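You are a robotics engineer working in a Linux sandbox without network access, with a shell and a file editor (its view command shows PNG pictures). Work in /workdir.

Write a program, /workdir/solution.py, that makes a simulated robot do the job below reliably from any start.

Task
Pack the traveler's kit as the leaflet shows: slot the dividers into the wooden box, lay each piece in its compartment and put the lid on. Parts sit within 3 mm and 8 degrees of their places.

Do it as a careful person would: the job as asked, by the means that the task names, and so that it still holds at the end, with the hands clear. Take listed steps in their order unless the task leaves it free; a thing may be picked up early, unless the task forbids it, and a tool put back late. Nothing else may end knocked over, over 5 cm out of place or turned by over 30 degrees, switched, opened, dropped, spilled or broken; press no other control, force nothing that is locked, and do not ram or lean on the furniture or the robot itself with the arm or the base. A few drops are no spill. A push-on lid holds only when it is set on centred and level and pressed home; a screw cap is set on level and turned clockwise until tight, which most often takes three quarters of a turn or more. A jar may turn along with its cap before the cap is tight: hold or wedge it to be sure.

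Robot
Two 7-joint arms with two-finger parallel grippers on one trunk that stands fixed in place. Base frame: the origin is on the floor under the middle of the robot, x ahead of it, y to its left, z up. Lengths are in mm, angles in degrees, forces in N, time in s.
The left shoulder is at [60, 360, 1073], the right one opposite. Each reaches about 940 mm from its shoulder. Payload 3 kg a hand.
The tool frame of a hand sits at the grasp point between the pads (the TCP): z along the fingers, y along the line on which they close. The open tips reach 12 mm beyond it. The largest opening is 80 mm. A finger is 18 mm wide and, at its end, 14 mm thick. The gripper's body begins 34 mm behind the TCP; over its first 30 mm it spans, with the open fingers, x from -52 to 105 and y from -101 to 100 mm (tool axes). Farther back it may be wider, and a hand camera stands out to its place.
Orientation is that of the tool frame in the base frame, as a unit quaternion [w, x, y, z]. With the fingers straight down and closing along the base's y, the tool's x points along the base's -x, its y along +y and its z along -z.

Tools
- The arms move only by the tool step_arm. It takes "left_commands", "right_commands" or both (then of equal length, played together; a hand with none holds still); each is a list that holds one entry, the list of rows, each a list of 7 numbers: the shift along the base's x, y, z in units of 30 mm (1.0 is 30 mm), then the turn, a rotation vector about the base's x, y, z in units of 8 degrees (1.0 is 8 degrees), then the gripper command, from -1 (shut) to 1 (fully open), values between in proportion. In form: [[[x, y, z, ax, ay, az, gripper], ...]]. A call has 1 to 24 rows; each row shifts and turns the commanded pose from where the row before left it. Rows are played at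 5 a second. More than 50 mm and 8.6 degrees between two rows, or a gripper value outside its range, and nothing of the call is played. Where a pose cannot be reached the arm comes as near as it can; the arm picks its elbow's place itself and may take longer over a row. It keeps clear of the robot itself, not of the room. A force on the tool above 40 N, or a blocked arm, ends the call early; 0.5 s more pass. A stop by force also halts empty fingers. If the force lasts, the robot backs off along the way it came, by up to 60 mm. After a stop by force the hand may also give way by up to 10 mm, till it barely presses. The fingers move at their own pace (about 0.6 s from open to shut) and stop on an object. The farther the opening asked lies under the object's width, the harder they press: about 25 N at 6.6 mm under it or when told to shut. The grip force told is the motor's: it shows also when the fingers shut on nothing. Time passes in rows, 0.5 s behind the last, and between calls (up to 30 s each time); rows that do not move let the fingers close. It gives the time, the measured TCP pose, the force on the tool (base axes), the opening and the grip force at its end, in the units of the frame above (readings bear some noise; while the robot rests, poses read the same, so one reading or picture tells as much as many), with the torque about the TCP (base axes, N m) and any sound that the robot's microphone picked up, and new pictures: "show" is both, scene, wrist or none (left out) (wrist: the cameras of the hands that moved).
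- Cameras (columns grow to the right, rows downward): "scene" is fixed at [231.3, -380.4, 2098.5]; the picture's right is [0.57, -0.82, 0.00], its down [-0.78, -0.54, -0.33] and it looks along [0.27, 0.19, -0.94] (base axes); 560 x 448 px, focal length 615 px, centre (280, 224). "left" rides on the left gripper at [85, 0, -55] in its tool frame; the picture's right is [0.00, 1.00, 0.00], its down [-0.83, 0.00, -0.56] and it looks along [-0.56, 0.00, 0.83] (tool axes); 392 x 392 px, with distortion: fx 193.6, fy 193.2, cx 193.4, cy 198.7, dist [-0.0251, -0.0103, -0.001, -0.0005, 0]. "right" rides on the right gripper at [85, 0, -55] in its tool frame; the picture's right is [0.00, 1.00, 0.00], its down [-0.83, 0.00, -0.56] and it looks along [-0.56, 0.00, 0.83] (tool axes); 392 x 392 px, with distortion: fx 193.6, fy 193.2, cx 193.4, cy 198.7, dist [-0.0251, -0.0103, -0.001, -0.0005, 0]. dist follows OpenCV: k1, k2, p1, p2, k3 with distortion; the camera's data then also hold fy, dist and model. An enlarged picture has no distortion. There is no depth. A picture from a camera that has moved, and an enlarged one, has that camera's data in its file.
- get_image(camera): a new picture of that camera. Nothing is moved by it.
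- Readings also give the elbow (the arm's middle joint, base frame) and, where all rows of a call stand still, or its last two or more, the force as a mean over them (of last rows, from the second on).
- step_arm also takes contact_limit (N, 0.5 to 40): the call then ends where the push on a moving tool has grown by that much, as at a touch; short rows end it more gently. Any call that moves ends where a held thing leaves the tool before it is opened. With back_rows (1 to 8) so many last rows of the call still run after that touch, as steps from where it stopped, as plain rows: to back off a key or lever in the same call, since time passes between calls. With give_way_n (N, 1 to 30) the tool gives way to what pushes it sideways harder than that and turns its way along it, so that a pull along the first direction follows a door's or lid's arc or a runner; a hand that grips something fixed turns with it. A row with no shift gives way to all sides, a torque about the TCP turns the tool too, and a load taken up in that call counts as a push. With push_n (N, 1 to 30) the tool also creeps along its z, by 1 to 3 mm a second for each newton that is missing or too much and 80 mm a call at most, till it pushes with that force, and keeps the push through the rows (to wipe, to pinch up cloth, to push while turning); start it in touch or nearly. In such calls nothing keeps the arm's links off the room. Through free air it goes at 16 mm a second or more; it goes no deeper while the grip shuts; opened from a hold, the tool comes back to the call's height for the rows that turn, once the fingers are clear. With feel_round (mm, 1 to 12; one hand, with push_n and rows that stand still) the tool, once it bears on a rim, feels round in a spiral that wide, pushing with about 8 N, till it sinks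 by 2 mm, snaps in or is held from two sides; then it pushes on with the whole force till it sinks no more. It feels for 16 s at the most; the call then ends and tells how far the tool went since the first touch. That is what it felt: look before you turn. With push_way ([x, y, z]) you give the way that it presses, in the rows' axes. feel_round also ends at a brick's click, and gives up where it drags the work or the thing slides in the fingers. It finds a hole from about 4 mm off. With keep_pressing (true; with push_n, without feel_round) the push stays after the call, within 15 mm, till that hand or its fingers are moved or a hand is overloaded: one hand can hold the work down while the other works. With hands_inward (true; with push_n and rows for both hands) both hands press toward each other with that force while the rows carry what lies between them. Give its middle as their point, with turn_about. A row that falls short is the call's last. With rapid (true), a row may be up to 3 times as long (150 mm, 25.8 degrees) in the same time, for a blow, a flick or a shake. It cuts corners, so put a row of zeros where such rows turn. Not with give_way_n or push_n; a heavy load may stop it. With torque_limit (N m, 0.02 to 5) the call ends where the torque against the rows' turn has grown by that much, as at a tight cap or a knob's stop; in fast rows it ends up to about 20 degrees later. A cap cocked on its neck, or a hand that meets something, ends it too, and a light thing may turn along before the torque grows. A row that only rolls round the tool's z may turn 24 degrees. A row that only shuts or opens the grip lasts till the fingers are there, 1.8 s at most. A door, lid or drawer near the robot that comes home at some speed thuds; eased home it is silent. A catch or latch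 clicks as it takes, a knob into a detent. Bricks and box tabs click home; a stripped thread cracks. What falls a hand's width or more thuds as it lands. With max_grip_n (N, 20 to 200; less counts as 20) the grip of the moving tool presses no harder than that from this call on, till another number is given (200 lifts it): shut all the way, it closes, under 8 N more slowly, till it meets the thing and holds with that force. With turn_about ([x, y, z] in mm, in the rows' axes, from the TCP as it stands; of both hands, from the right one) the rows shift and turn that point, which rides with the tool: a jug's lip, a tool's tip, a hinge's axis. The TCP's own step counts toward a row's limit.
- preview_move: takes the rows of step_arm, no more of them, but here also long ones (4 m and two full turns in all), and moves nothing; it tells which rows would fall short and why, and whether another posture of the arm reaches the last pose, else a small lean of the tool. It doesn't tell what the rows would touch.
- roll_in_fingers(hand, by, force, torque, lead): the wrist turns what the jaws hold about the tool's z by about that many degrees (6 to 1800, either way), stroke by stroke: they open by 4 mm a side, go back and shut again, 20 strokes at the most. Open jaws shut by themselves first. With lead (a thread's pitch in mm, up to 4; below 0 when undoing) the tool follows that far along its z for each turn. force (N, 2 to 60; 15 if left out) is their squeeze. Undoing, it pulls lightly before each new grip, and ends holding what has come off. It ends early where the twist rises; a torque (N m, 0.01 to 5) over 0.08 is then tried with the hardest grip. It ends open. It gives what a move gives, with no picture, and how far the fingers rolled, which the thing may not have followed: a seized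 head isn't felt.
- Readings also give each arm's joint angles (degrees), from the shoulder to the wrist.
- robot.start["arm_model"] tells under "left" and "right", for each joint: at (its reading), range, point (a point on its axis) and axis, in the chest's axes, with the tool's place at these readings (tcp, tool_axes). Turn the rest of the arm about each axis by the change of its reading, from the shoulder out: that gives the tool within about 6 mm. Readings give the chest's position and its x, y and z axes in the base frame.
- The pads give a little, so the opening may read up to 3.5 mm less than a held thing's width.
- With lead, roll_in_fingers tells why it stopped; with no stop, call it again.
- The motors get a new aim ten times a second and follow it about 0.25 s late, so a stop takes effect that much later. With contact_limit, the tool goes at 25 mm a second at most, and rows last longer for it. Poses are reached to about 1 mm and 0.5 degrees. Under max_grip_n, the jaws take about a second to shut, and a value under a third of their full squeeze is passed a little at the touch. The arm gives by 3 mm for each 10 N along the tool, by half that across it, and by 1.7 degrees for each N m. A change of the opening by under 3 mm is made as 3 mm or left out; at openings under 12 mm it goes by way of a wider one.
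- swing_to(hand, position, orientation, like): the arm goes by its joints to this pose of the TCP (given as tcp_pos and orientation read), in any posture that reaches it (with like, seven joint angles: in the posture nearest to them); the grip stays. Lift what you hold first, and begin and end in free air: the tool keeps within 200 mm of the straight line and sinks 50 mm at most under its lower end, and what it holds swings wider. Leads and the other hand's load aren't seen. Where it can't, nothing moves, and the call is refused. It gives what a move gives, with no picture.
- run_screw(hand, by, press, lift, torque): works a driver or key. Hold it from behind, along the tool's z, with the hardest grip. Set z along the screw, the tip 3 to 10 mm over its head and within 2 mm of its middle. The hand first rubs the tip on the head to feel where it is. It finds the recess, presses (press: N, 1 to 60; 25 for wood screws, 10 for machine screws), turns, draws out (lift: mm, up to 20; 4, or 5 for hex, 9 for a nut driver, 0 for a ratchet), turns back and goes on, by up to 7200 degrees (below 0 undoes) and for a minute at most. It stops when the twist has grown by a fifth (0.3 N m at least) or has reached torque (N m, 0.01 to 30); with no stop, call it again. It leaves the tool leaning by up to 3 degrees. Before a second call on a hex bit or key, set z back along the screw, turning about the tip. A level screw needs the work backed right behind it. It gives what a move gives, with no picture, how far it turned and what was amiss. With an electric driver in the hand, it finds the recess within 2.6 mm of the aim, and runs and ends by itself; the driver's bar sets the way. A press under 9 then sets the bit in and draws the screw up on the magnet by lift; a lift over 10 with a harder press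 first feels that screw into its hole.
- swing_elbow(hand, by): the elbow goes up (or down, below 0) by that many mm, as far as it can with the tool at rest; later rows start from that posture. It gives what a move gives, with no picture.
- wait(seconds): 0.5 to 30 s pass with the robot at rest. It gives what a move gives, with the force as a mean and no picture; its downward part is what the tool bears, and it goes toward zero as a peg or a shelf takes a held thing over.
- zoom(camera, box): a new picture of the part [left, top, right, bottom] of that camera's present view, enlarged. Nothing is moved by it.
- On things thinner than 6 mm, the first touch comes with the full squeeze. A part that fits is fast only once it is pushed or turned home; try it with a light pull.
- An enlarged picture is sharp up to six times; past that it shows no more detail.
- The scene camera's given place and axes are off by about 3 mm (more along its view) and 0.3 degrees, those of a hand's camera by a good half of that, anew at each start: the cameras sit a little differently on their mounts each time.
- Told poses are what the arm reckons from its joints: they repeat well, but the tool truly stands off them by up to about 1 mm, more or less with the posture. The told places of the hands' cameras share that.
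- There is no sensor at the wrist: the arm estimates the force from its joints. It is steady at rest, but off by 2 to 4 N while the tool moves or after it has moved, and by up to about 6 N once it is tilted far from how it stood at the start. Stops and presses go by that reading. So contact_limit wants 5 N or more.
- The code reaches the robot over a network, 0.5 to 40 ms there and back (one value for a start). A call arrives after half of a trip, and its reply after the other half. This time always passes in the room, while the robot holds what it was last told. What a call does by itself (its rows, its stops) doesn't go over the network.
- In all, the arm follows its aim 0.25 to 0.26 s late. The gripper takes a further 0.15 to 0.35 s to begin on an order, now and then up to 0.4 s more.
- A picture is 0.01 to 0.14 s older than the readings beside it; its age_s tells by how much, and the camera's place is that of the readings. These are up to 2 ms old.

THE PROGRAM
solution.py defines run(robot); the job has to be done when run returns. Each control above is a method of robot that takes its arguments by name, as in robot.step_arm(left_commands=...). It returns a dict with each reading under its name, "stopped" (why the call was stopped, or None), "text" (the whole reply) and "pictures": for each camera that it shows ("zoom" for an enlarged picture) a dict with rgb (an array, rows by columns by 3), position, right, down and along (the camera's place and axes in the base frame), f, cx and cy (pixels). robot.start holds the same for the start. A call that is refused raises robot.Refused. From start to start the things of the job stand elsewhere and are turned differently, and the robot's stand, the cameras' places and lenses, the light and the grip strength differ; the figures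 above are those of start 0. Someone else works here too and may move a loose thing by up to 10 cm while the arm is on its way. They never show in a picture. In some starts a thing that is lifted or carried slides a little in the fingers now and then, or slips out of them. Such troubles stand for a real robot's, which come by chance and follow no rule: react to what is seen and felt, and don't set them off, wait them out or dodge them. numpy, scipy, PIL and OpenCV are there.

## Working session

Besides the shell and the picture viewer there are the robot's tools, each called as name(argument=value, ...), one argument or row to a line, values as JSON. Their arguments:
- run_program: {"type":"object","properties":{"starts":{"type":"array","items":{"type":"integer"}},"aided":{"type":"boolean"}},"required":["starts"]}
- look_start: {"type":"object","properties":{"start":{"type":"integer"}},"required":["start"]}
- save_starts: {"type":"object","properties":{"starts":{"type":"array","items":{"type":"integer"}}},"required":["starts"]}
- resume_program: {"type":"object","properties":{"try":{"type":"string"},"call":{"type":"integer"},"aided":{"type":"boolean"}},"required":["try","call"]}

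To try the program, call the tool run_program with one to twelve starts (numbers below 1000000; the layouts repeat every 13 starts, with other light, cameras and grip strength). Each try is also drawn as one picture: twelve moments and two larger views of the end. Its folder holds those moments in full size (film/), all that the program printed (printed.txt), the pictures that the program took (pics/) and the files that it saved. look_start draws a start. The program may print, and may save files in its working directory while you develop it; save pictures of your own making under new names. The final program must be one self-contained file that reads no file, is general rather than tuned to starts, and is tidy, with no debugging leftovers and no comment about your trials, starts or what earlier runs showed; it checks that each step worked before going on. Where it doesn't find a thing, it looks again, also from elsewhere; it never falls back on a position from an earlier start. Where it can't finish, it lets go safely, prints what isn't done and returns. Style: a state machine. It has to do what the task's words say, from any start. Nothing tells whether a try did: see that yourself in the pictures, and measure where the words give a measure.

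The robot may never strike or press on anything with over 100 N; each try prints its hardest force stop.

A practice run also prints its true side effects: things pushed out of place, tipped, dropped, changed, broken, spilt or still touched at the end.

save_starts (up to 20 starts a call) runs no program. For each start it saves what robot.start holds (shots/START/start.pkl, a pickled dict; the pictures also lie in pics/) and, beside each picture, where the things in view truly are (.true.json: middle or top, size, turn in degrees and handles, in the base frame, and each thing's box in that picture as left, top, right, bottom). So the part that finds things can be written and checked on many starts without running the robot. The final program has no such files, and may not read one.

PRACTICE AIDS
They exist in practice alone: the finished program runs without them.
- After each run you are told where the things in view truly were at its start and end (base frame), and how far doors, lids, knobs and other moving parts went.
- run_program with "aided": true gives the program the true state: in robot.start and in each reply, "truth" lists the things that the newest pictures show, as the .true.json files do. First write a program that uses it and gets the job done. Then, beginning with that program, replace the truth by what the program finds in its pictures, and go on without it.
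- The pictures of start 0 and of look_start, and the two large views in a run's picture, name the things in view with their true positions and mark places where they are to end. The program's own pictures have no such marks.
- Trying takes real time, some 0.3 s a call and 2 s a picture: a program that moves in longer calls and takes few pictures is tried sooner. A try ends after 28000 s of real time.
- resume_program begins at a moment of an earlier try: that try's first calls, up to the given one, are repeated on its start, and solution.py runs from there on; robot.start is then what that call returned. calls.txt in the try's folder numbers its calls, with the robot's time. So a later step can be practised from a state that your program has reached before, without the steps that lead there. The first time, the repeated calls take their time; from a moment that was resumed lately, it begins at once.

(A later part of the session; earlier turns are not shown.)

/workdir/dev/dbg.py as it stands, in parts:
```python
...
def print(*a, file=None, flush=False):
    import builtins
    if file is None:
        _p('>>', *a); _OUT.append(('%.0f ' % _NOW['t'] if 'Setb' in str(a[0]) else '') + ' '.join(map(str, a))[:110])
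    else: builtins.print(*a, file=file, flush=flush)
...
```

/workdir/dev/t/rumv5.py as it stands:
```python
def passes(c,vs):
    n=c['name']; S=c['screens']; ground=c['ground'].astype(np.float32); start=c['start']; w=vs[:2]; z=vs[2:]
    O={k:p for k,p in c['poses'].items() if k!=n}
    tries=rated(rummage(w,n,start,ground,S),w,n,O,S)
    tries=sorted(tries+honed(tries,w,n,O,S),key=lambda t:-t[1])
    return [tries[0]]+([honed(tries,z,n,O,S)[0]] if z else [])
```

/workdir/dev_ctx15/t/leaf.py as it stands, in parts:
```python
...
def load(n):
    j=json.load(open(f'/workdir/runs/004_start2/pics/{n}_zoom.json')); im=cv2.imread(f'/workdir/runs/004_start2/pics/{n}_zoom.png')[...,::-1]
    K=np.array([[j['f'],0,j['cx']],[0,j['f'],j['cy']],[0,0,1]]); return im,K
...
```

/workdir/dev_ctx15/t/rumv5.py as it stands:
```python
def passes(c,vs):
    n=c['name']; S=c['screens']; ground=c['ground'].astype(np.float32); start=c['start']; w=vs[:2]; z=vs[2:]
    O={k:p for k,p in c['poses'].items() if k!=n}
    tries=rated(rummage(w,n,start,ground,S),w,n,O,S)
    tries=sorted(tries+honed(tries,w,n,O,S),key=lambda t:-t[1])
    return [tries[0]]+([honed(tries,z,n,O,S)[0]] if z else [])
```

```bash
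cd /workdir && cat dev/p3.py
```

```text
# --------------------------------------------------------------------------------- planning

SHOULDERS = {"left": np.array([60.0, 360.0, 1073.0]), "right": np.array([60.0, -360.0, 1073.0])}
UPPER_ARM, FOREARM, ELBOW_CRANK = 326.5, 392.5, 12.1
WRIST_OFFSET, HAND_LENGTH = 88.0, 207.0
WRIST_MIDDLE, WRIST_RANGE = {"left": 45.0, "right": -45.0}, 164.0
FINGERS_DOWN = np.diag([-1.0, 1.0, -1.0])
TIP, PAD = 12.0, 5.0
HOOK = 6.0  # how deep a fingertip dips into a tape's hole
WALL_GAP = 20.0  # between the table and the wall on its right
EASY_LEAN = 18.0  # close in, a stronger lean straightens the wrist, which then rolls freely

HOLDS = {  # how far the fingertips reach down from a thing's top, and how far over its place it is let go
    "bee tin": (9, 10), "tree tin": (9, 10), "teal tape": (7, 6), "red tape": (8, 1),
    "stamp box": (6, 9), "pink tickets": (6, 9), "manila tags": (6, 12), "key": (7, 5),
    **{name: (11, 0) for name in DIVIDERS},
}


def upright(x, y, z, yaw):
    pose = frame((x, y, z), yaw)
    pose[:3, :3] = pose[:3, :3] @ FINGERS_DOWN
    return pose


def tool_poses(tips, yaws, tilts=0.0):
    """Poses with the pads over the tips and their lowest edge at that height; tilt is about the closing line."""
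    yaws, tilts, _ = np.broadcast_arrays(np.atleast_1d(yaws), tilts, np.atleast_2d(tips)[:, 0])
    tools = np.tile(np.eye(4), (len(yaws), 1, 1))
    turns = Rotation.from_euler("ZY", np.column_stack([yaws, -tilts]), degrees=True)
    tools[:, :3, :3] = turns.as_matrix() @ FINGERS_DOWN
    tools[:, :3, 3] = tips - PAD * tools[:, :3, 2] * [1, 1, 0]
    tools[:, 2, 3] += -TIP * tools[:, 2, 2] + 9 * np.abs(tools[:, 2, 0])
    return tools


def twist_of(tools):
    """How far the tools are turned about the vertical, whatever their lean."""
    return np.degrees(np.arctan2(-tools[..., 1, 0] - tools[..., 0, 1], tools[..., 1, 1] - tools[..., 0, 0]))


def swing_of(tool):
    """The tool's lean as a level rotation vector."""
    return unit(np.cross(tool[:3, 2], UP)) * lean_of(tool)


def eased(tool, lean):
    """The pose set more upright, so that it leans by no more than that."""
    tool = tool.copy()
    tool[:3, :3] = rotation_matrix(-unit(swing_of(tool)) * max(lean_of(tool) - lean, 0)) @ tool[:3, :3]
    return tool


def winding(hand, tools):
    """About how far the last joint is turned from the middle of its range."""
    return wrap(bearing(hand, tools[..., :3, 3]) - twist_of(tools) - WRIST_MIDDLE[hand])


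def wrist_of(hand, tools):
    """The wrist, with the elbow up: its centre, its turn from the middle of its range, its roll and its bend."""
    axis = tools[..., :3, 2]
    flange = tools[..., :3, 3] - HAND_LENGTH * axis - SHOULDERS[hand]
    forearm = unit(flange * [1, 1, 0])
    for share in (1, 0.6, 0.6, 0.6, 0):
        out = unit(forearm - (forearm * axis).sum(-1, keepdims=True) * axis)
        centre = flange - WRIST_OFFSET * out
        far = np.linalg.norm(centre, axis=-1, keepdims=True)
        droop = np.arccos(np.clip((far ** 2 + FOREARM ** 2 - UPPER_ARM ** 2) / (2 * far * FOREARM), -1, 1))
        slope = np.arcsin(centre[..., 2:] / far) - droop - np.radians(ELBOW_CRANK)
        ahead = unit(centre * [1, 1, 0])
        forearm = forearm + share * (ahead * np.cos(slope) + UP * np.sin(slope) - forearm)
    turn = np.degrees(np.arctan2((out * tools[..., :3, 1]).sum(-1), -(out * tools[..., :3, 0]).sum(-1)))
    roll = np.degrees(np.arccos(np.clip((np.cross(axis, out) * np.cross(ahead, UP)).sum(-1), -1, 1)))
    bend = np.degrees(np.arctan2((forearm * out).sum(-1), (forearm * axis).sum(-1)))
    return centre + SHOULDERS[hand], wrap(turn - WRIST_MIDDLE[hand]), roll, bend


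def strain(hand, tools, spare=0.0):
    """How hard the poses are for the arm: 0 where they are easy, infinite where they are out of its range."""
    centre, turn, roll, bend = wrist_of(hand, tools)
    slack = UPPER_ARM + FOREARM - np.linalg.norm(centre - SHOULDERS[hand], axis=-1)
    play = np.where(np.abs(winding(hand, tools)) < 170, WRIST_RANGE - np.abs(turn), 0)
    cost = np.maximum(1 - slack / 15, 0) + np.maximum(1 - play / 60, 0) + np.maximum(1 - bend / 15, 0) + roll / 100
    return np.where((slack > 1 + spare) & (play > 10 + spare + roll / 3) & (roll < 50), cost, np.inf)


def hand_points(opening):
    """Points on the surface of the hand, in the tool frame."""
    def shell(x, y, z):
        points = grid(span(*x, 6), span(*y, 6), span(*z, 6))
        return points[np.isin(points[:, 0], x) | np.isin(points[:, 1], y) | (points[:, 2] == z[1])]

    finger = grid(span(-9, 9, 4.5), span(0, 1, 0.34), span(-34, TIP, 4))
    finger[:, 1] = opening / 2 + finger[:, 1] * (14.3 + 0.6 * np.maximum(-3.7 - finger[:, 2], 0))
    link = [at_height(disc(96), z) for z in (-110, -150, -210)]
    return np.vstack([finger, finger * [1, -1, 1], shell((-22, 22), (-101, 101), (-76, -34)),
                      shell((-52, -22), (-16, 16), (-80, -44)), shell((22, 108), (-22, 22), (-80, -45)),
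                      grid([-30, 30], [-98, 98], [-90, -110]), grid([-25, 25], [-95], [-110, -150]), *link])


def clear(relief, hand, tools, opening, stride=1):
    """Which poses keep the hand and the wrist above the relief; with a stride it is only a quick first check."""
    def above(points):
        return (points[..., 2] > relief[cells_of(points)]).all(-1)

    points = hand_points(opening)[::stride] @ tools[:, :3, :3].transpose(0, 2, 1) + tools[:, None, :3, 3]
    centre, _, _, bend = wrist_of(hand, tools)
    radii = np.where(bend[:, None] < 11, (62, 170, 62), 62)  # a straight wrist may roll far out to the side
    return above(points) & above(centre[:, None] + radii[:, None] * unit(grid([-1, 0, 1], [-1, 0, 1], [-1, 0])))


@dataclass
class Move:
    """One way to move a thing: where the tool takes it and where it leaves it."""
    hand: str
    take: np.ndarray
    leave: np.ndarray
    opening: float
    cost: float


class World:
    """Where the things were last seen, and what the arms can do with them from there."""

    def __init__(self, poses, borders):
        self.poses = poses
        points = cell_points(TABLE)
        past = {side: apply(inverse(pose), points)[:, 0].reshape(SHAPE) for side, pose in borders.items()}
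        self.inset = -np.max(list(past.values()), axis=0)
        self.wall = borders["right"][1, 3] - WALL_GAP
        leaflet = np.clip(1.5 * (past["far"] + 4), 0, 300)
        self.room = np.float32(TABLE + 1 + leaflet + 999 * (past["right"] > WALL_GAP - 5))

    def having(self, **poses):
        """A copy in which some things stand elsewhere, or with None are gone."""
        other = copy.copy(self)
        other.poses = {name: pose for name, pose in {**self.poses, **poses}.items() if pose is not None}
        return other

    def without(self, *names):
        return self.having(**dict.fromkeys(names))

    def with_box(self, box):
        """A copy in which the box stands elsewhere, with all that is in it."""
        old = self.poses["box"]
        moved = {name: box @ inverse(old) @ pose for name, pose in self.poses.items() if inside(old, pose)}
        return self.having(**moved)

    def place(self, name):
        return self.poses["box"] @ PLACES[name]

    def relief(self, margin):
        """For each cell, the height that the hand has to keep above."""
        solids = []
        for name, pose in self.poses.items():
            for x, y, length, width, bottom, top in KINDS[name].blocks:
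                grown = length + 2 * margin, width + 2 * margin
                outline = disc(grown[0]) if KINDS[name].round else oblong(*grown, x, y)
                corners = apply(pose, np.vstack([at_height(outline, bottom), at_height(outline, top)]))
                solids.append((corners[:, 2].max() + 2, cv2.convexHull(np.float32(corners[:, :2]))[:, 0]))
        relief = np.zeros(SHAPE, np.float32)
        for top, outline in sorted(solids, key=lambda solid: solid[0]):
            paint(relief, outline, top)
        return np.maximum(relief, self.room)

    def effort(self, hand, tools, opening, spare=0.0):
        """The strain of the poses, raised where the hand passes close to something and infinite where it hits."""
        cost = strain(hand, tools, spare)
        hard, soft = self.relief(2.5 + spare / 2), self.relief(7)
        for relief, stride, penalty in ((hard, 23, np.inf), (hard, 1, np.inf), (soft, 1, 0.7)):
            open_ones = np.flatnonzero(np.isfinite(cost))
            cost[open_ones[~clear(relief, hand, tools[open_ones], opening, stride)]] += penalty
        return cost

    def passable(self, tools, start, goal, opening):
        """From which of the poses the right hand can go along with a thing, all the way from start to goal."""
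        stops = between(start, goal, int(np.linalg.norm((goal - start)[:3, 3]) / 8) + 3) @ inverse(start)
        on_way = (stops @ tools[:, None]).reshape(-1, 4, 4)
        return clear(self.relief(2.5), "right", on_way, opening).reshape(-1, len(stops)).all(1)

    def packing(self, name, spare=(0.0, 0.0), giver=None):
        """The best way to take a thing straight to its place in the box, or None.

        spare is for each end of the way; giver is the pose of the other hand, if that holds the thing.
        """
        if lies_flat(self.poses[name]):
            return self.pinching(name)
        in_box = inside(self.poses["box"], self.poses[name])
        holds, opening = packing_holds(name, in_box or giver is not None)
        takes = np.vstack([self.poses[name] @ frame(yaw=yaw) @ holds for yaw in own_turns(name)])
        leaves = np.tile(self.place(name) @ holds, (len(takes) // len(holds), 1, 1))
        under = [LIES_ON[name]] if name in LIES_ON and in_box else []
        ground = self.poses[name][2, 3] + max(KINDS[name].size[2] - 6.5, 0) if under else TABLE
        takes[:, 2, 3] += np.maximum(ground + 1.2 - lowest_tip(takes), 0)
        moves = []
        for hand in hands_for(name):
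            cost = self.without(*self.poses).effort(hand, leaves, opening, spare[1]) + np.abs(takes[:, 2, 0]) * 5
            if name == "lid":  # best not turned end for end, and held with the camera over the far long side
                cost += 2 * (leaves[:, :3, 1] @ self.place(name)[:3, 1]) ** 2
                cost += 3 * (np.abs(wrap(twist_of(leaves) - twist_of(takes))) > 90)
                cost += 4 * (leaves[:, :3, 0] @ heading(bearing(hand, self.place(name)[:3, 3])) < 0.3)
            if giver is not None:
                cost[np.linalg.norm(takes[:, :2, 3] - giver[:2, 3], axis=1) < 65] = np.inf
            open_ones = np.isfinite(cost)
            cost[open_ones] += self.without(name, *under).effort(hand, takes[open_ones], opening, spare[0])
            best = cost.argmin()
            moves += [Move(hand, takes[best], leaves[best], opening, cost[best])] * bool(np.isfinite(cost[best]))
        return min(moves, key=lambda move: move.cost, default=None)

    def astray(self, name):
        """Whether that thing is a divider that has fallen over or into the box."""
        return name in DIVIDERS and (lies_flat(self.poses[name]) or inside(self.poses["box"], self.poses[name]))

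    def pinching(self, name, hand="left"):
        """The best way to pick up a fallen divider, or None. The left hand leaves most of it free for the right."""
        flat, half = lies_flat(self.poses[name]), KINDS[name].size[0] / 2
        opening, usual = 31 if flat else 16, 10 if hand == "left" else half
        insets = np.arange(0, half - 46 if hand == "left" else half, 5)
        ends, yaws, tilts, insets, heights = grid((0, 180), (0, 180), (0, 15, 30), insets, (-4, -2, 0, 1)).T
        tips = heading(ends) * (half - insets[:, None]) + (heights[:, None] + 5 * (not flat)) * UP
        takes = spine(self.poses[name]) @ tool_poses(tips, ends + yaws, np.where(yaws, tilts, -tilts))  # leaning out
        cost = self.without(name).effort(hand, takes, opening) + tilts / 15 + heights / 3
        cost += np.maximum(10 - insets, 0) / 8 + np.abs(insets - usual) / 80
        take = shifted(takes[cost.argmin()], -2 * UP)  # so that the tips brush what it lies on
        return Move(hand, take, take, opening, cost.min()) if np.isfinite(cost.min()) else None

    def rescuing(self, name):
        """A way for the right hand to take a fallen divider to the open table, in reach of the left one, or None."""
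        move, pose, others = self.pinching(name, "right"), self.poses[name], self.without(name)
        if not move:
            return None
        spots = grid(span(570, 810, 12), span(-200, 230, 12), [TABLE + (1.5 if lies_flat(pose) else 11)])
        spots = np.vstack([np.insert(spots, 3, yaw, axis=1) for yaw in range(0, 360, 15)])
        spines = np.tile(np.eye(4), (len(spots), 1, 1))
        spines[:, :3, :3] = Rotation.from_euler("z", spots[:, 3], degrees=True).as_matrix()
        spines[:, :3, 3] = spots[:, :3]
        area = grid(span(-0.5, 0.5, 0.04) * KINDS[name].size[0], (-12, 0, 12), [0])
        free = (others.relief(6) < TABLE + 2) & (self.inset > 0)
        spines = spines[free[cells_of(area @ spines[:, :3, :3].transpose(0, 2, 1) + spines[:, None, :3, 3])].all(1)]
        leaves = spines @ inverse(spine(pose)) @ move.take
        leaves[:, 2, 3] += np.maximum(TABLE + 1.5 - lowest_tip(leaves), 0)
        cost = others.effort("right", leaves, move.opening, 3)
        cost += np.linalg.norm(spines[:, :2, 3] - SHOULDERS["left"][:2], axis=1) / 200
        for best in cheapest(cost, 100):
            lying = laid_on(TABLE + 1.5, spines[best]) @ frame((0, 11, 0), roll=90)
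            if others.having(**{name: lying}).pinching(name):
                return Move("right", move.take, leaves[best], move.opening, move.cost + cost[best])
        return None

    def fetching(self, name, spare=0.0):
        """The ways to take a piece off the table, however awkward, as (cost, tool, opening, twist), best first.

        twist is how far the closing jaws will turn the piece.
        """
        kind, pose, ways = KINDS[name], self.poses[name], []
        length, width, height = kind.size
        if kind.round:
            sides = [(np.arange(0, 360, 10), 0, length + 10, (-5, 0, 5))]
        elif name == "key":
            sides = [(np.array([0, 180]), 0, 22, (-8, 0, 8))]
        else:
            sides = [(turn + np.array([0, 180]), twist,
                      across / np.cos(np.radians(twist)) + 18 * np.tan(np.radians(abs(twist))) + 10,
                      span(-along / 2 + 11, along / 2 - 11, 12) if twist == 0 else (-5, 0, 5))
                     for turn, along, across in ((0, length, width), (90, width, length))
                     for twist in (0, -12, 12, -24, 24, -36, 36)]
        others = self.without(name)
        relief = others.relief(2.5)
        for turns, twist, opening, offsets in sides:
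            if opening > 80:
                continue
            turn, tilt, offset, depth = grid(turns + twist, np.arange(-45, 46, 3), offsets, (0, 4)).T
            tip = max(pose[2, 3] + height - 13, TABLE + 2.5) if name != "key" else max(pose[2, 3] - 2, TABLE + 1.2)
< truncated lines 275-309 >
...e(90):
            spot = spots[merit.argmax()]
            if not np.isfinite(merit.max()):
                break
            merit[np.linalg.norm(spots - spot, axis=1) < 20] = -np.inf
            turns = np.array([0, -15, 15, -30, 30] + ([] if lean_of(take) > 10 else [-60, 60, -90, 90, -135, 135]))
            turns = turns + bearing("right", spot) - bearing("right", take[:3, 3])
            poses = np.array([frame(spot, yaw_of(squared) + turn) for turn in turns])
            leaves = poses @ grasp
            costs = others.effort("right", leaves, opening, 3) + np.arange(len(turns)) * 0.05
            for i in np.argsort(costs)[:4]:
                if np.isfinite(costs[i]) and then.having(**{name: poses[i]}).packing(name, (5, 0)):
                    return Move("right", take, leaves[i], opening, cost + costs[i])
        return None

    def dragging(self, name, goals, finger=0):
        """The best way to draw a piece by its top, with the fingertips, to one of the goals, or None.

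        With finger 1 or -1 only that one presses on it, and the hand stays off to the side.
        """
        pose = self.poses[name]
        astride = name == LIES_ON["key"] and inside(self.poses["box"], self.poses.get("key", frame()))
        others = self.without(name, *["key"] * astride)
        opening = 60 if finger else 20 if astride or "tin" in name else 14
        tips = finger * (opening / 2 + np.array([0, 14])) if finger else (-21, 21)
        yaws = np.arange(0, 360, 180 if astride else 15)
        ways = (0, -45, -90, -135) if pose[1, 3] < self.wall + 70 else (0,)  # outwards, or round towards the wall
        yaws, tilts, ways, leads = grid(yaws, np.arange(0, 41, 5), ways, (0, 4, 8)).T
        takes = tool_poses((0, 0, 0), yaw_of(pose) + yaws)
        outwards = tilts[:, None] * heading(bearing("right", pose[:3, 3]) + ways - 90)
        takes[:, :3, :3] = rotation_matrix(outwards) @ takes[:, :3, :3]
        corners = grid([-9, 9], tips, [TIP]) @ takes[:, :3, :3].transpose(0, 2, 1)
        lowest = corners[..., 2:] < corners[..., 2:].min(1, keepdims=True) + 1
        takes[:, :3, 3] = apply(pose, (0, 0, KINDS[name].size[2])) - (corners * lowest).sum(1) / lowest.sum(1)
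        takes[:, :3, 3] += leads[:, None] * unit((goals[0] - pose)[:3, 3] * (1, 1, 0))  # towards the open
        return others.drawing(pose, goals, takes, tilts / 12 + leads / 4, opening)

    def hooking(self, name, goals, opening):
        """The best way to draw a tape to one of the goals with a leaning finger hooked into its hole, or None."""
        pose = self.poses[name]
        yaws, tilts, signs, sides = grid(np.arange(0, 360, 5), np.arange(25, 46, 3), (-1, 1), (-1, 1)).T
        takes = tool_poses(apply(pose, (0, 0, KINDS[name].size[2] - HOOK)), yaws, signs * tilts)
        takes[:, :3, 3] += sides[:, None] * (opening / 2 + 7) * takes[:, :3, 1]
        return self.without(name).drawing(pose, goals, takes, tilts / 12, opening)

    def drawing(self, start, goals, takes, cost, opening):
        """The cheapest of these poses of the right hand from which it can take a piece along to one of the goals."""
        cost = cost + self.effort("right", takes, opening)
        takes, cost = takes[np.isfinite(cost)], cost[np.isfinite(cost)]
        for goal in goals if len(takes) else ():
            halfway, leaves = (at @ inverse(start) @ takes for at in between(start, goal, 3)[1:])
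            total = cost + sum(self.effort("right", tools, opening) for tools in (halfway, leaves)) / 2
            total[np.abs(winding("right", takes) - winding("right", leaves)) > 190] = np.inf
            chosen = cheapest(total, 30)
            for best in chosen[self.passable(takes[chosen], start, goal, opening)]:
                return Move("right", takes[best], leaves[best], opening, total[best])
        return None

    def pulling(self, name):
        """A way to draw a piece that the jaws can't get round out into the open, or None."""
        pose = self.poses[name]
        taken = (self.without(name).relief(3) > TABLE + 2) | (self.inset < 0)
        room = cv2.distanceTransform(np.uint8(~taken), cv2.DIST_L2, 5) * CELL
        ranked, outline = [], apply(pose, rim(KINDS[name].outline(1), 0, 5)[:, :3])
        for length, way in grid((30, 45, 70, 100, 140), np.arange(0, 360, 10)):
            goal = shifted(pose, length * heading(way))
            ahead = outline + np.linspace(0, length, 8)[1:, None, None] * heading(way)
            far = reach_to(goal)
            if not taken[cells_of(ahead)].any() and far < max(reach_to(pose) - 15, 780):
                space = min(room[cells_of(goal[:2, 3])], 80) + min(goal[1, 3] - self.wall, 140)
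                ranked.append((length / 3 + max(far - 780, 0) - space, length, goal))
        ranked.sort(key=lambda entry: entry[0])
        goals = [goal for i, (_, length, goal) in enumerate(ranked) if sum(e[1] == length for e in ranked[:i]) < 3]
        if "tape" in name:  # pressed from above, it would tip up
            moves = (self.hooking(name, goals, opening) for opening in (20, 50, 78))
        else:
            moves = (self.dragging(name, goals, finger) for finger in (0, 1, -1) if goals)
        return next(filter(None, moves), None)

    def blocker(self, name):
        """A loose piece that has to go before this thing can be moved, or None."""
        box, place = self.poses["box"], self.poses[name][:3, 3]
        loose = [other for other in PIECES
                 if other != name and other in self.poses and not inside(box, self.poses[other])]
        loose.sort(key=lambda other: np.linalg.norm(self.poses[other][:3, 3] - place) + 200 * (other == "key"))
        for count in range(1, len(loose) + 1):
            then = self.without(*loose[:count])
            if then.packing(name) or name in PIECES and (then.staging if then.fetching(name) else then.pulling)(name):
                return next((other for other in loose[count - 1::-1] if self.fetching(other)), None)
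        return None

    def sliding(self, goal):
        """The best way to pull the box by a wall to the goal, or None."""
        box = self.poses["box"]
        spots = [(x, 70.5 * side, 0) for x in (-80, -40, 0, 40, 80) for side in (-1, 1)]
        spots += [(115.5 * side, y, 90) for y in (-35, 0, 35) for side in (-1, 1)]
        spots = np.vstack([spots, spots + np.array([0, 0, 180])])
        holds = tool_poses(at_height(spots[:, :2], RIM - 11), spots[:, 2])
        takes, leaves = box @ holds, goal @ holds
        pull = unit(leaves[:, :2, 3] - takes[:, :2, 3])
        arm = takes[:, :2, 3] - box[:2, 3]
        cost = np.abs(arm[:, 0] * pull[:, 1] - arm[:, 1] * pull[:, 0]) / 60 + np.linalg.norm(arm, axis=1) / 100
        cost += self.without("box").effort("right", takes, 24) + self.without("box").effort("right", leaves, 24)
        cost[np.abs(winding("right", takes) - winding("right", leaves)) > 120] = np.inf
        best = cost.argmin()
        return Move("right", takes[best], leaves[best], 24, cost[best]) if np.isfinite(cost[best]) else None

    def peephole(self, hand, over, held):
        """A pose of the hand, near the one over the box, from which its camera sees the box past the held lid."""
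        box, edges = self.poses["box"], rim(KINDS["box"].outline(), RIM, 4)
        points, tangents = apply(box, edges[:, :3]), edges[:, 3:6] @ box[:3, :3].T

        def merit(tool):
            corners = corners_of("lid", tool @ held)
            grazes = (corners[:, 2] < self.room[cells_of(corners)] + 15).any()
            if grazes or np.isinf(self.effort(hand, tool[None], KNOB, 3)):
                return -1
            rays = points - apply(tool, CAMERA_PLACE)  # an edge tells most where it is near and seen from above
            sharpness = 100 * unit(rays)[:, 2] / np.linalg.norm(np.cross(tangents, rays), axis=1)
            seen = in_sight(tool, points, [(tool @ held, KINDS["lid"].blocks)])
            return min(*((seen * sharpness ** 2) @ np.abs(edges[:, 3:5])), 2)

        ways = grid((110, 150), bearing(hand, over[:3, 3]) + np.array([180, 150, 210, 120, 240, 90, 270]))
        return max((shifted(over, length * heading(way)) for length, way in ways), key=merit)

    def serves(self, names, spare=0.0):
        """Whether, with the box where it is, each of these things can be got to its place."""
        return (all(self.packing(name, (spare, spare)) for name in names if name not in PIECES)
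                and not self.hindered(names, spare))

    def hindered(self, names, spare=0.0):
        """The pieces among these that can't be taken or can't be laid in, whatever other pieces are cleared away."""
        def able(name):
            laying = strain("right", self.place(name) @ packing_holds(name)[0], spare).min()
            alone = self.without(*(other for other in PIECES if other != name))
            return np.isfinite(laying) and (alone.packing(name) or alone.fetching(name) or alone.pulling(name))
        return [name for name in names if name in PIECES and not able(name)]

    def box_goal(self, names, wanted=None):
        """Where to pull the box so that it serves these things, with the pieces to clear away first, or None.

        There it also leaves the hand room to fetch the wanted piece.
        """
        box = self.poses["box"]
        steps = grid(np.arange(-152, 81, 8), np.arange(-140, 141, 10), np.arange(-45, 46, 5))
        goals = np.tile(box, (len(steps), 1, 1))
        goals[:, :3, :3] = Rotation.from_euler("z", steps[:, 2], degrees=True).as_matrix() @ box[:3, :3]
        goals[:, :2, 3] += steps[:, :2]
        way = np.linalg.norm(steps[:, :2], axis=1)
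        cost = way / 100 + np.abs(steps[:, 2]) / 50 + 0.5 * (way > 47) + 0.5 * (np.abs(steps[:, 2]) > 27)
        for name in names:
            holds = packing_holds(name)[0]
            starts = np.array([self.poses[name] @ frame(yaw=yaw) @ holds for yaw in own_turns(name)])
            open_ones = np.flatnonzero(np.isfinite(cost))
            least = np.full(len(open_ones), np.inf)
            for hand in hands_for(name):
                for hold in holds[np.isfinite(strain(hand, starts)).any(0) | (name in PIECES)]:
                    leaves = goals[open_ones] @ (PLACES[name] @ hold)
                    least = np.minimum(least, strain(hand, leaves, 5) + 5 * abs(hold[2, 0]))
            cost[open_ones] += least * (0.5 if name == "lid" else 0.15)
        steps, goals, cost = (array[np.isfinite(cost)] for array in (steps, goals, cost))
        corners = goals[:, None, :3, :3] @ at_height(KINDS["box"].outline(), 0)[..., None]
        cost[self.inset[cells_of(corners[..., 0] + goals[:, None, :3, 3])].min(1) < 12] = np.inf
        in_way = {name: swept(box, steps, name, pose) for name, pose in self.poses.items()
                  if name != "box" and not inside(box, pose)}
        for name, hit in in_way.items():
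            cost[hit] += 1.5 if name in PIECES and name != "key" and self.fetching(name) else np.inf
        for _, take, opening, _ in self.without("box").fetching(wanted)[:1] if wanted else []:
            hand = apply(take, hand_points(opening))
            cost[gap(box, steps, hand[hand[:, 2] < TABLE + RIM + 3]) < 7] = np.inf
        for _ in range(60):
            if not len(cost) or not np.isfinite(cost.min()):
                break
            best = cost.argmin()
            cleared = [name for name, hit in in_way.items() if hit[best]]
            then = self.with_box(goals[best]).without(*cleared)
            rest = [name for name in names if name not in cleared]
            if all(then.packing(name, (3, 3)) for name in rest if name not in PIECES):
                stuck = then.hindered(rest, 3)
                movable = "key" not in stuck and all(self.fetching(name) for name in stuck)
                if movable and self.without(*cleared).sliding(goals[best]):
                    return goals[best], cleared + stuck
            cost[(np.abs(steps - steps[best]) < (9, 11, 6)).all(1)] = np.inf
        return None


def cheapest(costs, count):
    """The indices of so many of the finite costs at most, the lowest first."""
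    return np.argsort(costs)[:min(np.isfinite(costs).sum(), count)]


def bearing(hand, points):
    way = points - SHOULDERS[hand]
    return np.degrees(np.arctan2(way[..., 1], way[..., 0]))


def reach_to(pose):
    return float(np.linalg.norm(pose[:2, 3] - SHOULDERS["right"][:2]))


def lowest_tip(tools):
    return tools[..., 2, 3] + TIP * tools[..., 2, 2] - 9 * np.abs(tools[..., 2, 0])


def inside(box, pose):
    return bool((np.abs(apply(inverse(box), pose[:3, 3])[:2]) < (118, 73)).all())


def between(start, end, count=6):
    turn = wrap(yaw_of(end) - yaw_of(start))
    return [frame(start[:3, 3] + share * (end[:3, 3] - start[:3, 3]), yaw_of(start) + share * turn)
            for share in np.linspace(0, 1, count)]


def gap(box, steps, points):
    """For each step (x, y, turn) of the box, how far it then is from the nearest of the points."""
    way = heading(yaw_of(box) + steps[:, 2])
    x, y = (points[:, :2] - box[:2, 3] - steps[:, None, :2]).transpose(2, 0, 1)
    along, across = x * way[:, :1] + y * way[:, 1:2], y * way[:, :1] - x * way[:, 1:2]
    return np.maximum(np.abs(along) - 118.5, np.abs(across) - 73.5).min(1)


def swept(box, steps, name, pose):
    """For each step of the box, whether it comes too close to that thing on its way."""
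    points = np.vstack([apply(pose, rim(KINDS[name].outline(), 0, 8)[:, :3])[:, :2], footprint(name, pose)[:4]])
    least = min(8.0, gap(box, np.zeros((1, 3)), points)[0] - 1.5)
    return np.any([gap(box, steps * share, points) < least for share in (0.15, 0.3, 0.5, 0.75, 1)], axis=0)


def hands_for(name):
    return ("left", "right") if name == "lid" else ("right",)


def own_turns(name):
    """The turns that leave a thing looking the same."""
    if "tape" in name:
        return np.arange(0, 360, 15)
    return (0, 180) if "short" in name or name == "lid" else (0,)


def packing_holds(name, cramped=False):
    """The tool poses, in a thing's own frame, with which it can be set into the box, and the opening for them.

    A divider is held with one end right under the camera; where it is cramped, a little farther from that end.
    """
    length, width, height = KINDS[name].size
    if name == "lid":
        yaws, tilts = grid(np.arange(0, 360, 10), (-16, -22, -28, -34)).T  # so the camera sees past it
        return tool_poses((0, 0, KNOB_TOP - 16), yaws, tilts), KNOB + 16
    tip = height - HOLDS[name][0]
    if name in DIVIDERS:
        yaws, tilts = grid((0, 180), (0, -6, 6, -12, -18)).T
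        return tool_poses(heading(yaws) * (86 + 3 * cramped - length / 2) + (0, 0, tip), yaws, tilts), 16
    if KINDS[name].round:
        return tool_poses((0, 0, tip), (45, 135, 225, 315)), length + 10
    return tool_poses((1 if name == "key" else 0, 0, tip), (0, 180)), 14 if name == "key" else width + 10
```

```bash
cd /workdir && cp -r dev dev_ctx16 && cat dev/t/why.py && export OMP_NUM_THREADS=1 && time python3 dev/t/why.py 'range(95,118)' 2>&1 | cut -c1-200 | tail -40
```

```text
# why.py CASE... : can the planner take that fallen divider?
import sys; A=sys.argv[1:]; sys.argv=sys.argv[:1]
exec(open('/workdir/dev/t/rum2.py').read().split("if __name__")[0]); exec(open('/workdir/dev/t/rumv5.py').read())
import os
F='/workdir/dev/t/rumposes.pkl'; K=pickle.load(open(F,'rb')) if os.path.exists(F) else {}
def pose_of(i): return passes(C[i],views_of(C[i]))[-1]
B={'near':frame((545,-150,TABLE),180),'right':frame((720,-560,TABLE),-90),'far':frame((965,-150,TABLE),0)}
if __name__=='__main__':
    I=eval(A[0]); new=[i for i in I if i not in K]
    with mp.Pool(2) as P: K.update(zip(new,P.map(pose_of,new,1)))
    pickle.dump(K,open(F,'wb')); ok=res=0
    for i in I:
        c=C[i]; n=c['name']; p=K[i][0]; w=World({**c['poses'],n:p},B); m=w.packing(n); rel=inverse(w.poses['box'])@p
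        t0=time.process_time(); r=w.rescuing(n); t0=time.process_time()-t0; ok+=bool(m); res+=bool(r)
        if not m or not r: print(i,c['run'],n[:5],'flat' if lies_flat(p) else 'std',apply(rel,(0,0,11)).round(),round(yaw_of(rel)),'pitch',round(np.degrees(np.arcsin(p[2,0]))),'roll',round(np.degrees(np.arcsin(p[2,1]))),m and round(m.cost,1),'rescue',r and (round(float(r.cost),1),r.leave[:2,3].round()),'pinch',bool(w.pinching(n,'right')),'%.0fs'%t0)
    print(len(I),'direct',ok,'rescue',res)
97 065/309 secon std [89.  0. 27.] 90 pitch 0 roll 0 None rescue None pinch False 0s
100 065/310 secon flat [-24.  -6.  31.] -86 pitch 11 roll 79 None rescue (2.2, array([596., 218.])) pinch True 0s
102 065/312 first flat [-14.  41.   7.] -14 pitch 0 roll 89 None rescue None pinch False 0s
103 065/313 long  std [-0. -0. 17.] -20 pitch 0 roll 0 0.0 rescue None pinch True 0s
106 065/314 long  flat [ -2. -14.   7.] -20 pitch 0 roll 90 None rescue None pinch True 0s
107 065/315 long  std [-13.   6.  34.] -21 pitch -9 roll -3 0.4 rescue None pinch True 0s
111 065/315 first flat [-34.  -3.  32.] -59 pitch -5 roll 80 None rescue (1.9, array([596., 206.])) pinch True 0s
113 065/316 first flat [-20.   1.  29.] 116 pitch 0 roll 89 None rescue (1.8, array([570., 231.])) pinch True 0s
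114 065/316 secon flat [21. 23. 21.] -26 pitch 10 roll 70 None rescue (2.1, array([570., 178.])) pinch True 0s
116 065/317 first flat [-50.  -0.  28.] 120 pitch 0 roll -88 None rescue (2.4, array([570., 226.])) pinch True 0s
23 direct 15 rescue 18
real	5m34.233s
user	10m4.115s
sys	0m27.962s
```

```bash
cd /workdir && cat dev/inj3.py dev/inj2.py; cat dev/p4.py
```

```text
MOST_SETBACKS = 8
_run0 = _run
def experiment(robot):
    rng = np.random.default_rng(int(abs(robot.start['left_tcp_pos'][0]) * 10 + abs(robot.start['right_tcp_pos'][1]) * 1000))
    for n in DIVIDERS: _INJ.append([n, 'slot', int(rng.integers(4, 18))])
    print(str([i[2] for i in _INJ]))
    ch = Packer.choose
    def choose(s):
        if not s.unchecked and s.todo[0] == 'bee tin': print('dividers done'); s.todo = []; return s.finish
        return ch(s)
    Packer.choose = choose
    _run0(robot)
MOST_SETBACKS = 8
_run0 = _run
def experiment(robot):
    rng = np.random.default_rng(int(abs(robot.start['left_tcp_pos'][0]) * 10 + abs(robot.start['right_tcp_pos'][1]) * 1000))
    for n in DIVIDERS: _INJ.append([n, 'level', int(rng.integers(3, 12))])
    print(str([i[2] for i in _INJ]))
    ch = Packer.choose
    def choose(s):
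        if not s.unchecked and s.todo[0] == 'bee tin': print('dividers done'); s.todo = []; return s.finish
        return ch(s)
    Packer.choose = choose
    _run0(robot)

# ----------------------------------------------------------------------------------- an arm

PICTURE = 392
ELBOW_LEAN = {"left": 0.0, "right": -8.0}
LEFT_UPRIGHT = (29, 17, 0, 110, 0, 53, 29)  # the joint angles of an easy posture with the fingers down
CARRY = TABLE + RIM + 24
TURN_STEP = 7.5
OUT_OF_REACH = "out of reach"


class Setback(Exception):
    """A step did not work; the job may still go on after a new look."""


class Arm:
    """One arm with its gripper and its camera."""

    def __init__(self, robot, hand):
        self.robot, self.hand = robot, hand
        self.lens = robot.start["pictures"][hand]
        self.mount, self.cast, self.calibrated = np.eye(4), np.zeros(2), False
        self.wall = -np.inf  # the y of the wall on the right, once it has been seen
        self.read(robot.start)
        self.aim, self.opening, self.aim_known, self.at_rest = self.pose, 80.0, True, True

    def read(self, reply):
        w, x, y, z = reply[f"{self.hand}_orientation"]
        self.pose = frame(reply[f"{self.hand}_tcp_pos"])
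        self.pose[:3, :3] = Rotation.from_quat([x, y, z, w]).as_matrix()
        self.width = reply[f"{self.hand}_width"]
        self.joints = reply[f"{self.hand}_joint angles"]

    def heed(self, reply):
        """Takes in the reply to a move, and returns why the move ended early, if it did."""
        self.read(reply)
        self.at_rest = False
        reason = reply["stopped"] or (OUT_OF_REACH if OUT_OF_REACH in reply["text"] else None)
        if reason:
            self.aim, self.aim_known = self.pose, False
            if "left the tool" in reason:
                raise Setback("the held thing slipped out of the fingers")
        return reason

    def play(self, poses, **options):
        """Leads the tool through the poses, and returns why it was stopped, if it was."""
        rows = []
        for a, b in zip([self.aim, *poses], poses):
            shift = b[:3, 3] - a[:3, 3]
            parts = int(np.linalg.norm(shift) / 49) + 1
            rows += [[*shift / 30 / parts, *turn_from(a, b) / 8 / parts, self.opening / 40 - 1]] * parts
        for first in range(0, len(rows), 24):
            commands = {f"{self.hand}_commands": [np.round(rows[first:first + 24], 5).tolist()]}
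            stopped = self.heed(self.robot.step_arm(**commands, **options))
            if stopped:
                return stopped
        self.aim = poses[-1]
        return None

    def path(self, goal, step, turn):
        """Poses on the straight way to the goal that keep the last joint within its range."""
        start, hand = self.aim, self.hand
        twist = bearing(hand, goal[:3, 3]) - winding(hand, goal) - bearing(hand, start[:3, 3]) + winding(hand, start)
        first, last = swing_of(start), swing_of(goal)
        turned_back = rotation_matrix(-twist * UP) @ last
        carried = np.linalg.norm(turned_back - first) < np.linalg.norm(last - first) / 2  # keeps a load level
        lean = (turned_back if carried else last) - first
        way = goal[:3, 3] - start[:3, 3]
        count = int(np.ceil(1.25 * max(np.linalg.norm(way) / step, np.hypot(twist, np.linalg.norm(lean)) / turn, 0.1)))
        shares = np.linspace(0, 1, count + 1)[1:]
        poses = []
        for share in shares - 0.25 * np.sin(2 * np.pi * shares) / (2 * np.pi):
            pose = upright(*start[:3, 3] + share * way, twist_of(start) + share * twist)
            swing = rotation_matrix(carried * share * twist * UP) @ (first + share * lean)
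            pose[:3, :3] = rotation_matrix(swing) @ pose[:3, :3]
            poses.append(pose)
        return poses

    def in_bounds(self, tool):
        """The pose, drawn in till it lies well within reach and clear of the wall."""
        way = wrist_of(self.hand, tool)[0] - SHOULDERS[self.hand]
        excess = np.linalg.norm(way[:2]) - np.sqrt((UPPER_ARM + FOREARM - 6) ** 2 - way[2] ** 2)
        tool = shifted(tool, -max(excess, 0) * unit(way * [1, 1, 0]))
        return shifted(tool, (0, max(self.wall + 4 - apply(tool, hand_points(80))[:, 1].min(), 0), 0))

    def follow(self, poses):
        stopped = self.play(poses)
        miss = inverse(poses[-1]) @ self.pose
        if stopped == OUT_OF_REACH and np.linalg.norm([*miss[:3, 3], *rotation_vector(miss[:3, :3])]) < 3:
            return
        if stopped:
            raise Setback(f"the {self.hand} arm was stopped: {stopped}")

    def move(self, goal, step=40.0, turn=TURN_STEP):
        """A move through free air, straight unless a turn on the way would swing the hand out of bounds."""
        poses = self.path(goal, step, turn)
        if np.linalg.norm(turn_from(self.aim, goal)) > 5:
            poses[:-1] = map(self.in_bounds, poses[:-1])
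        self.follow(poses)
        if not self.aim_known:
            self.aim_known = True
            miss = self.pose[:3, 3] - self.aim[:3, 3]
            twist = turn_from(self.aim, self.pose)
            self.aim = shifted(self.aim, miss - miss.clip(-0.4, 0.4))
            self.aim[:3, :3] = rotation_matrix(twist - twist.clip(-0.3, 0.3)) @ self.aim[:3, :3]

    def touch(self, goal, force=8.0, step=4.0):
        """A slow straight move that ends where it meets something; returns how far short of the goal."""
        way = unit(goal[:3, 3] - self.aim[:3, 3])
        for _ in range(2):  # the force is only an estimate, so a touch counts once it is felt again
            if not self.play(self.path(goal, step, 2.0), contact_limit=force):
                break
            self.aim = shifted(goal, way * ((self.pose[:3, 3] - goal[:3, 3]) @ way))
        return float((goal[:3, 3] - self.pose[:3, 3]) @ way)

    def press(self, goal, force):
        """Presses down with that force, and keeps it up on the way to the goal."""
        poses = [self.aim] * 5 + self.path(goal, 4.0, 3.0) + [goal] * 2
        if self.play(poses, push_n=force, push_way=[0, 0, -1]) == OUT_OF_REACH:  # which cuts such a call short
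            self.play(self.path(shifted(goal, (self.pose[2, 3] - 1 - goal[2, 3]) * UP), 4.0, 3.0), contact_limit=20)
        self.aim, self.aim_known = self.pose, False

    def rise(self, by, step=20.0):
        self.move(shifted(self.aim, by * UP), step)

    def grip(self, opening, rows=1):
        self.opening = min(opening, 80.0)
        self.play([self.aim] * rows)
        return self.width

    def swing(self, goal, like):
        """Goes to the goal by the joints, into the posture most like these angles."""
        x, y, z, w = Rotation.from_matrix(goal[:3, :3]).as_quat()
        stopped = self.heed(self.robot.swing_to(hand=self.hand, position=goal[:3, 3].tolist(),
                                                orientation=[w, x, y, z], like=np.float64(like).tolist()))
        if stopped:
            raise Setback(f"the {self.hand} arm was stopped: {stopped}")
        self.aim = goal

    def roll(self, by):
        self.follow([self.aim @ frame(yaw=yaw) for yaw in span(0, by, TURN_STEP)[1:]])

    def tuck_elbow(self):
        """Turning the tool swings the elbow out sideways; this brings it back, leaning a little off the wall."""
        change = ELBOW_LEAN[self.hand] - self.joints[2]
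        if abs(change) > 9:
            with suppress(self.robot.Refused):
                self.swing(self.aim, self.joints + change * np.array([-0.8, 0, 1, 0, -0.8, 0, 0.4]))

    def travel(self, goal, step=40.0):
        """Goes up clear of everything, across and down to the goal; turns only well away from wall and leaflet."""
        if lean_of(self.aim) > 60:
            if self.aim[2, 1] > 0:
                self.roll(180)
            self.swing(upright(*self.aim[:3, 3], 0), LEFT_UPRIGHT)
        start = self.aim
        level = max(aloft(start)[2, 3], aloft(goal)[2, 3], min(start[2, 3], goal[2, 3]))
        stops = [shifted(pose, max(level - pose[2, 3], 0) * UP) for pose in (start, goal)]
        if np.linalg.norm(turn_from(start, goal)) > 12:
            inner = [eased(pose, EASY_LEAN if self.hand == "right" else 90) for pose in stops]
            for pose in inner:
                pose[:2, 3] = min(pose[0, 3], 810), max(pose[1, 3], self.wall + 200)
            stops[1:1] = inner
        for stop in stops:
            if not np.allclose(stop, self.aim, atol=1e-3):
                poses = self.path(stop, step, TURN_STEP)
                for leg in np.array_split(poses, len(poses) // 14 + 1):
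                    self.move(self.in_bounds(leg[-1]), step)
                    self.tuck_elbow()
        if not np.allclose(goal, self.aim, atol=1e-3):
            self.move(goal, step)

    def look(self, points=None, margin=0.15):
        """A picture enlarged so that the points just fit in, or the whole view."""
        low, side = np.zeros(2), PICTURE
        if points is not None:
            local = (apply(inverse(self.pose), points) - CAMERA_PLACE) @ CAMERA_AXES.T
            pixels = self.lens["f"] * local[:, :2] / np.maximum(local[:, 2:], 1) + [self.lens["cx"], self.lens["cy"]]
            pixels = pixels.clip(0, PICTURE)
            side = int(np.clip(np.ptp(pixels, axis=0).max() * (1 + 2 * margin), PICTURE / 6, PICTURE))
            low = ((pixels.min(0) + pixels.max(0) - side) / 2).clip(0, PICTURE - side)
        return self.zoom(*low, side)

    def zoom(self, left, top, side):
        if not self.at_rest:  # a picture is a little older than the readings beside it
            self.heed(self.robot.wait(seconds=0.5))
            self.at_rest = True
        box = [int(left), int(top), int(left) + side, int(top) + side]
        picture = self.robot.zoom(camera=self.hand, box=box)["pictures"]["zoom"]
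        return View(picture, self.pose, self.width, self.mount, self.cast)


def aloft(tool):
    """The pose raised, if need be, till the hand and what it may hold pass over the box."""
    lowest = min(apply(tool, hand_points(40))[:, 2].min() - 5, lowest_tip(tool) - 12)
    return shifted(tool, max(CARRY - lowest, 0) * UP)
```

View /workdir/start0/pics/000_scene.png

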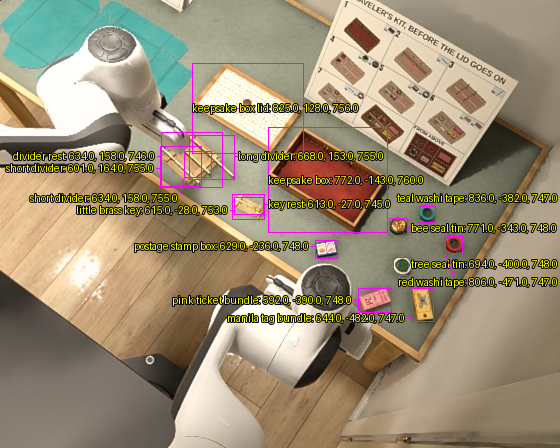

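```bash
cd /workdir && sed -n 272,312p dev/p3.py; python3 - <<'E'
import json,glob
for s in (0,1,2,5,7):
    f=glob.glob(f'shots/{s}/pics/*scene*.true.json') or glob.glob(f'shots/{s}/*scene*.true.json')
    if not f: continue
    t=json.load(open(f[0]))
    L=t if isinstance(t,list) else t.get('things',t)
    print(s,[(x.get('name'),x.get('middle') or x.get('top'),x.get('size')) for x in L if not any(k in x.get('name','') for k in ('tin','tape','divider','key','stamp','ticket','tag','lid'))])
E
```

```text
                continue
            turn, tilt, offset, depth = grid(turns + twist, np.arange(-45, 46, 3), offsets, (0, 4)).T
            tip = max(pose[2, 3] + height - 13, TABLE + 2.5) if name != "key" else max(pose[2, 3] - 2, TABLE + 1.2)
            tips = at_height(pose[:2, 3] + offset[:, None] * heading(yaw_of(pose) + turn)[:, :2], tip)
            tips[:, 2] += depth * (name != "key")
            tools = tool_poses(tips, yaw_of(pose) + turn, tilt)
            cost = np.abs(tilt) / 12 + np.abs(offset) / (6 if kind.round else 20) + depth / 8 + abs(twist) / 12
            cost += strain("right", tools, spare)
            chosen = cheapest(cost, len(cost))
            chosen = chosen[clear(relief, "right", tools[chosen], opening, 23)][:500]
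            cost = cost[chosen] + others.effort("right", tools[chosen], opening, spare)
            ways += [(c, tool, opening, twist) for c, tool in zip(cost, tools[chosen]) if np.isfinite(c)]
        return sorted(ways, key=lambda way: way[0])

    def staging(self, name, later=None):
        """A way to move a piece to a free spot from which it can be packed, or None.

        later is the box's pose to come, whose way there has to stay free.
        """
        ways = self.fetching(name)
        if not ways:
            return None
        cost, take, opening, twist = ways[0]
        squared = self.poses[name] @ frame(yaw=twist)
        leave = eased(take, max(EASY_LEAN, lean_of(take) - 24))  # the piece then comes down edge first
        lowest = min(corners_of(name, leave @ inverse(take) @ squared)[:, 2].min(), lowest_tip(leave) - 1.5)
        grasp = inverse(frame((*squared[:2, 3], lowest), yaw_of(squared))) @ leave
        others = self.without(name)
        then = others if later is None else others.with_box(later)
        free = np.uint8((others.relief(0) < TABLE + 2) & (self.inset > 0))
        for pose in [] if later is None else between(self.poses["box"], later):
            paint(free, footprint("box", pose), 0)
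        room = cv2.distanceTransform(free, cv2.DIST_L2, 5)[::5, ::5].ravel() * CELL - KINDS[name].size[0] / 2
        spots = cell_points(TABLE).reshape(*SHAPE, 3)[::5, ::5].reshape(-1, 3)
        far = np.linalg.norm(spots[:, :2] - SHOULDERS["right"][:2], axis=1)
        merit = np.minimum(room, 45) - 0.05 * np.linalg.norm(spots - self.poses[name][:3, 3], axis=1)
        merit[(room < 14) | (far > 785) | (far < 570 + 7 * lean_of(leave)) | (spots[:, 1] > 0)] = -np.inf
        for _ in range(90):
            spot = spots[merit.argmax()]
            if not np.isfinite(merit.max()):
                break
0 [('keepsake box', None, [237.0, 147.0, 40.0]), ('teal box left front ear', None, None)]
1 [('keepsake box', None, [237.0, 147.0, 40.0]), ('teal box inner wall', None, None)]
2 [('keepsake box', None, [237.0, 147.0, 40.0])]
5 [('keepsake box', None, [237.0, 147.0, 40.0]), ('teal box left back ear', None, None), ('teal box left side', None, None)]
7 [('keepsake box', None, [237.0, 147.0, 40.0]), ('teal box inner wall', None, None), ('teal box wall top', None, None)]
```

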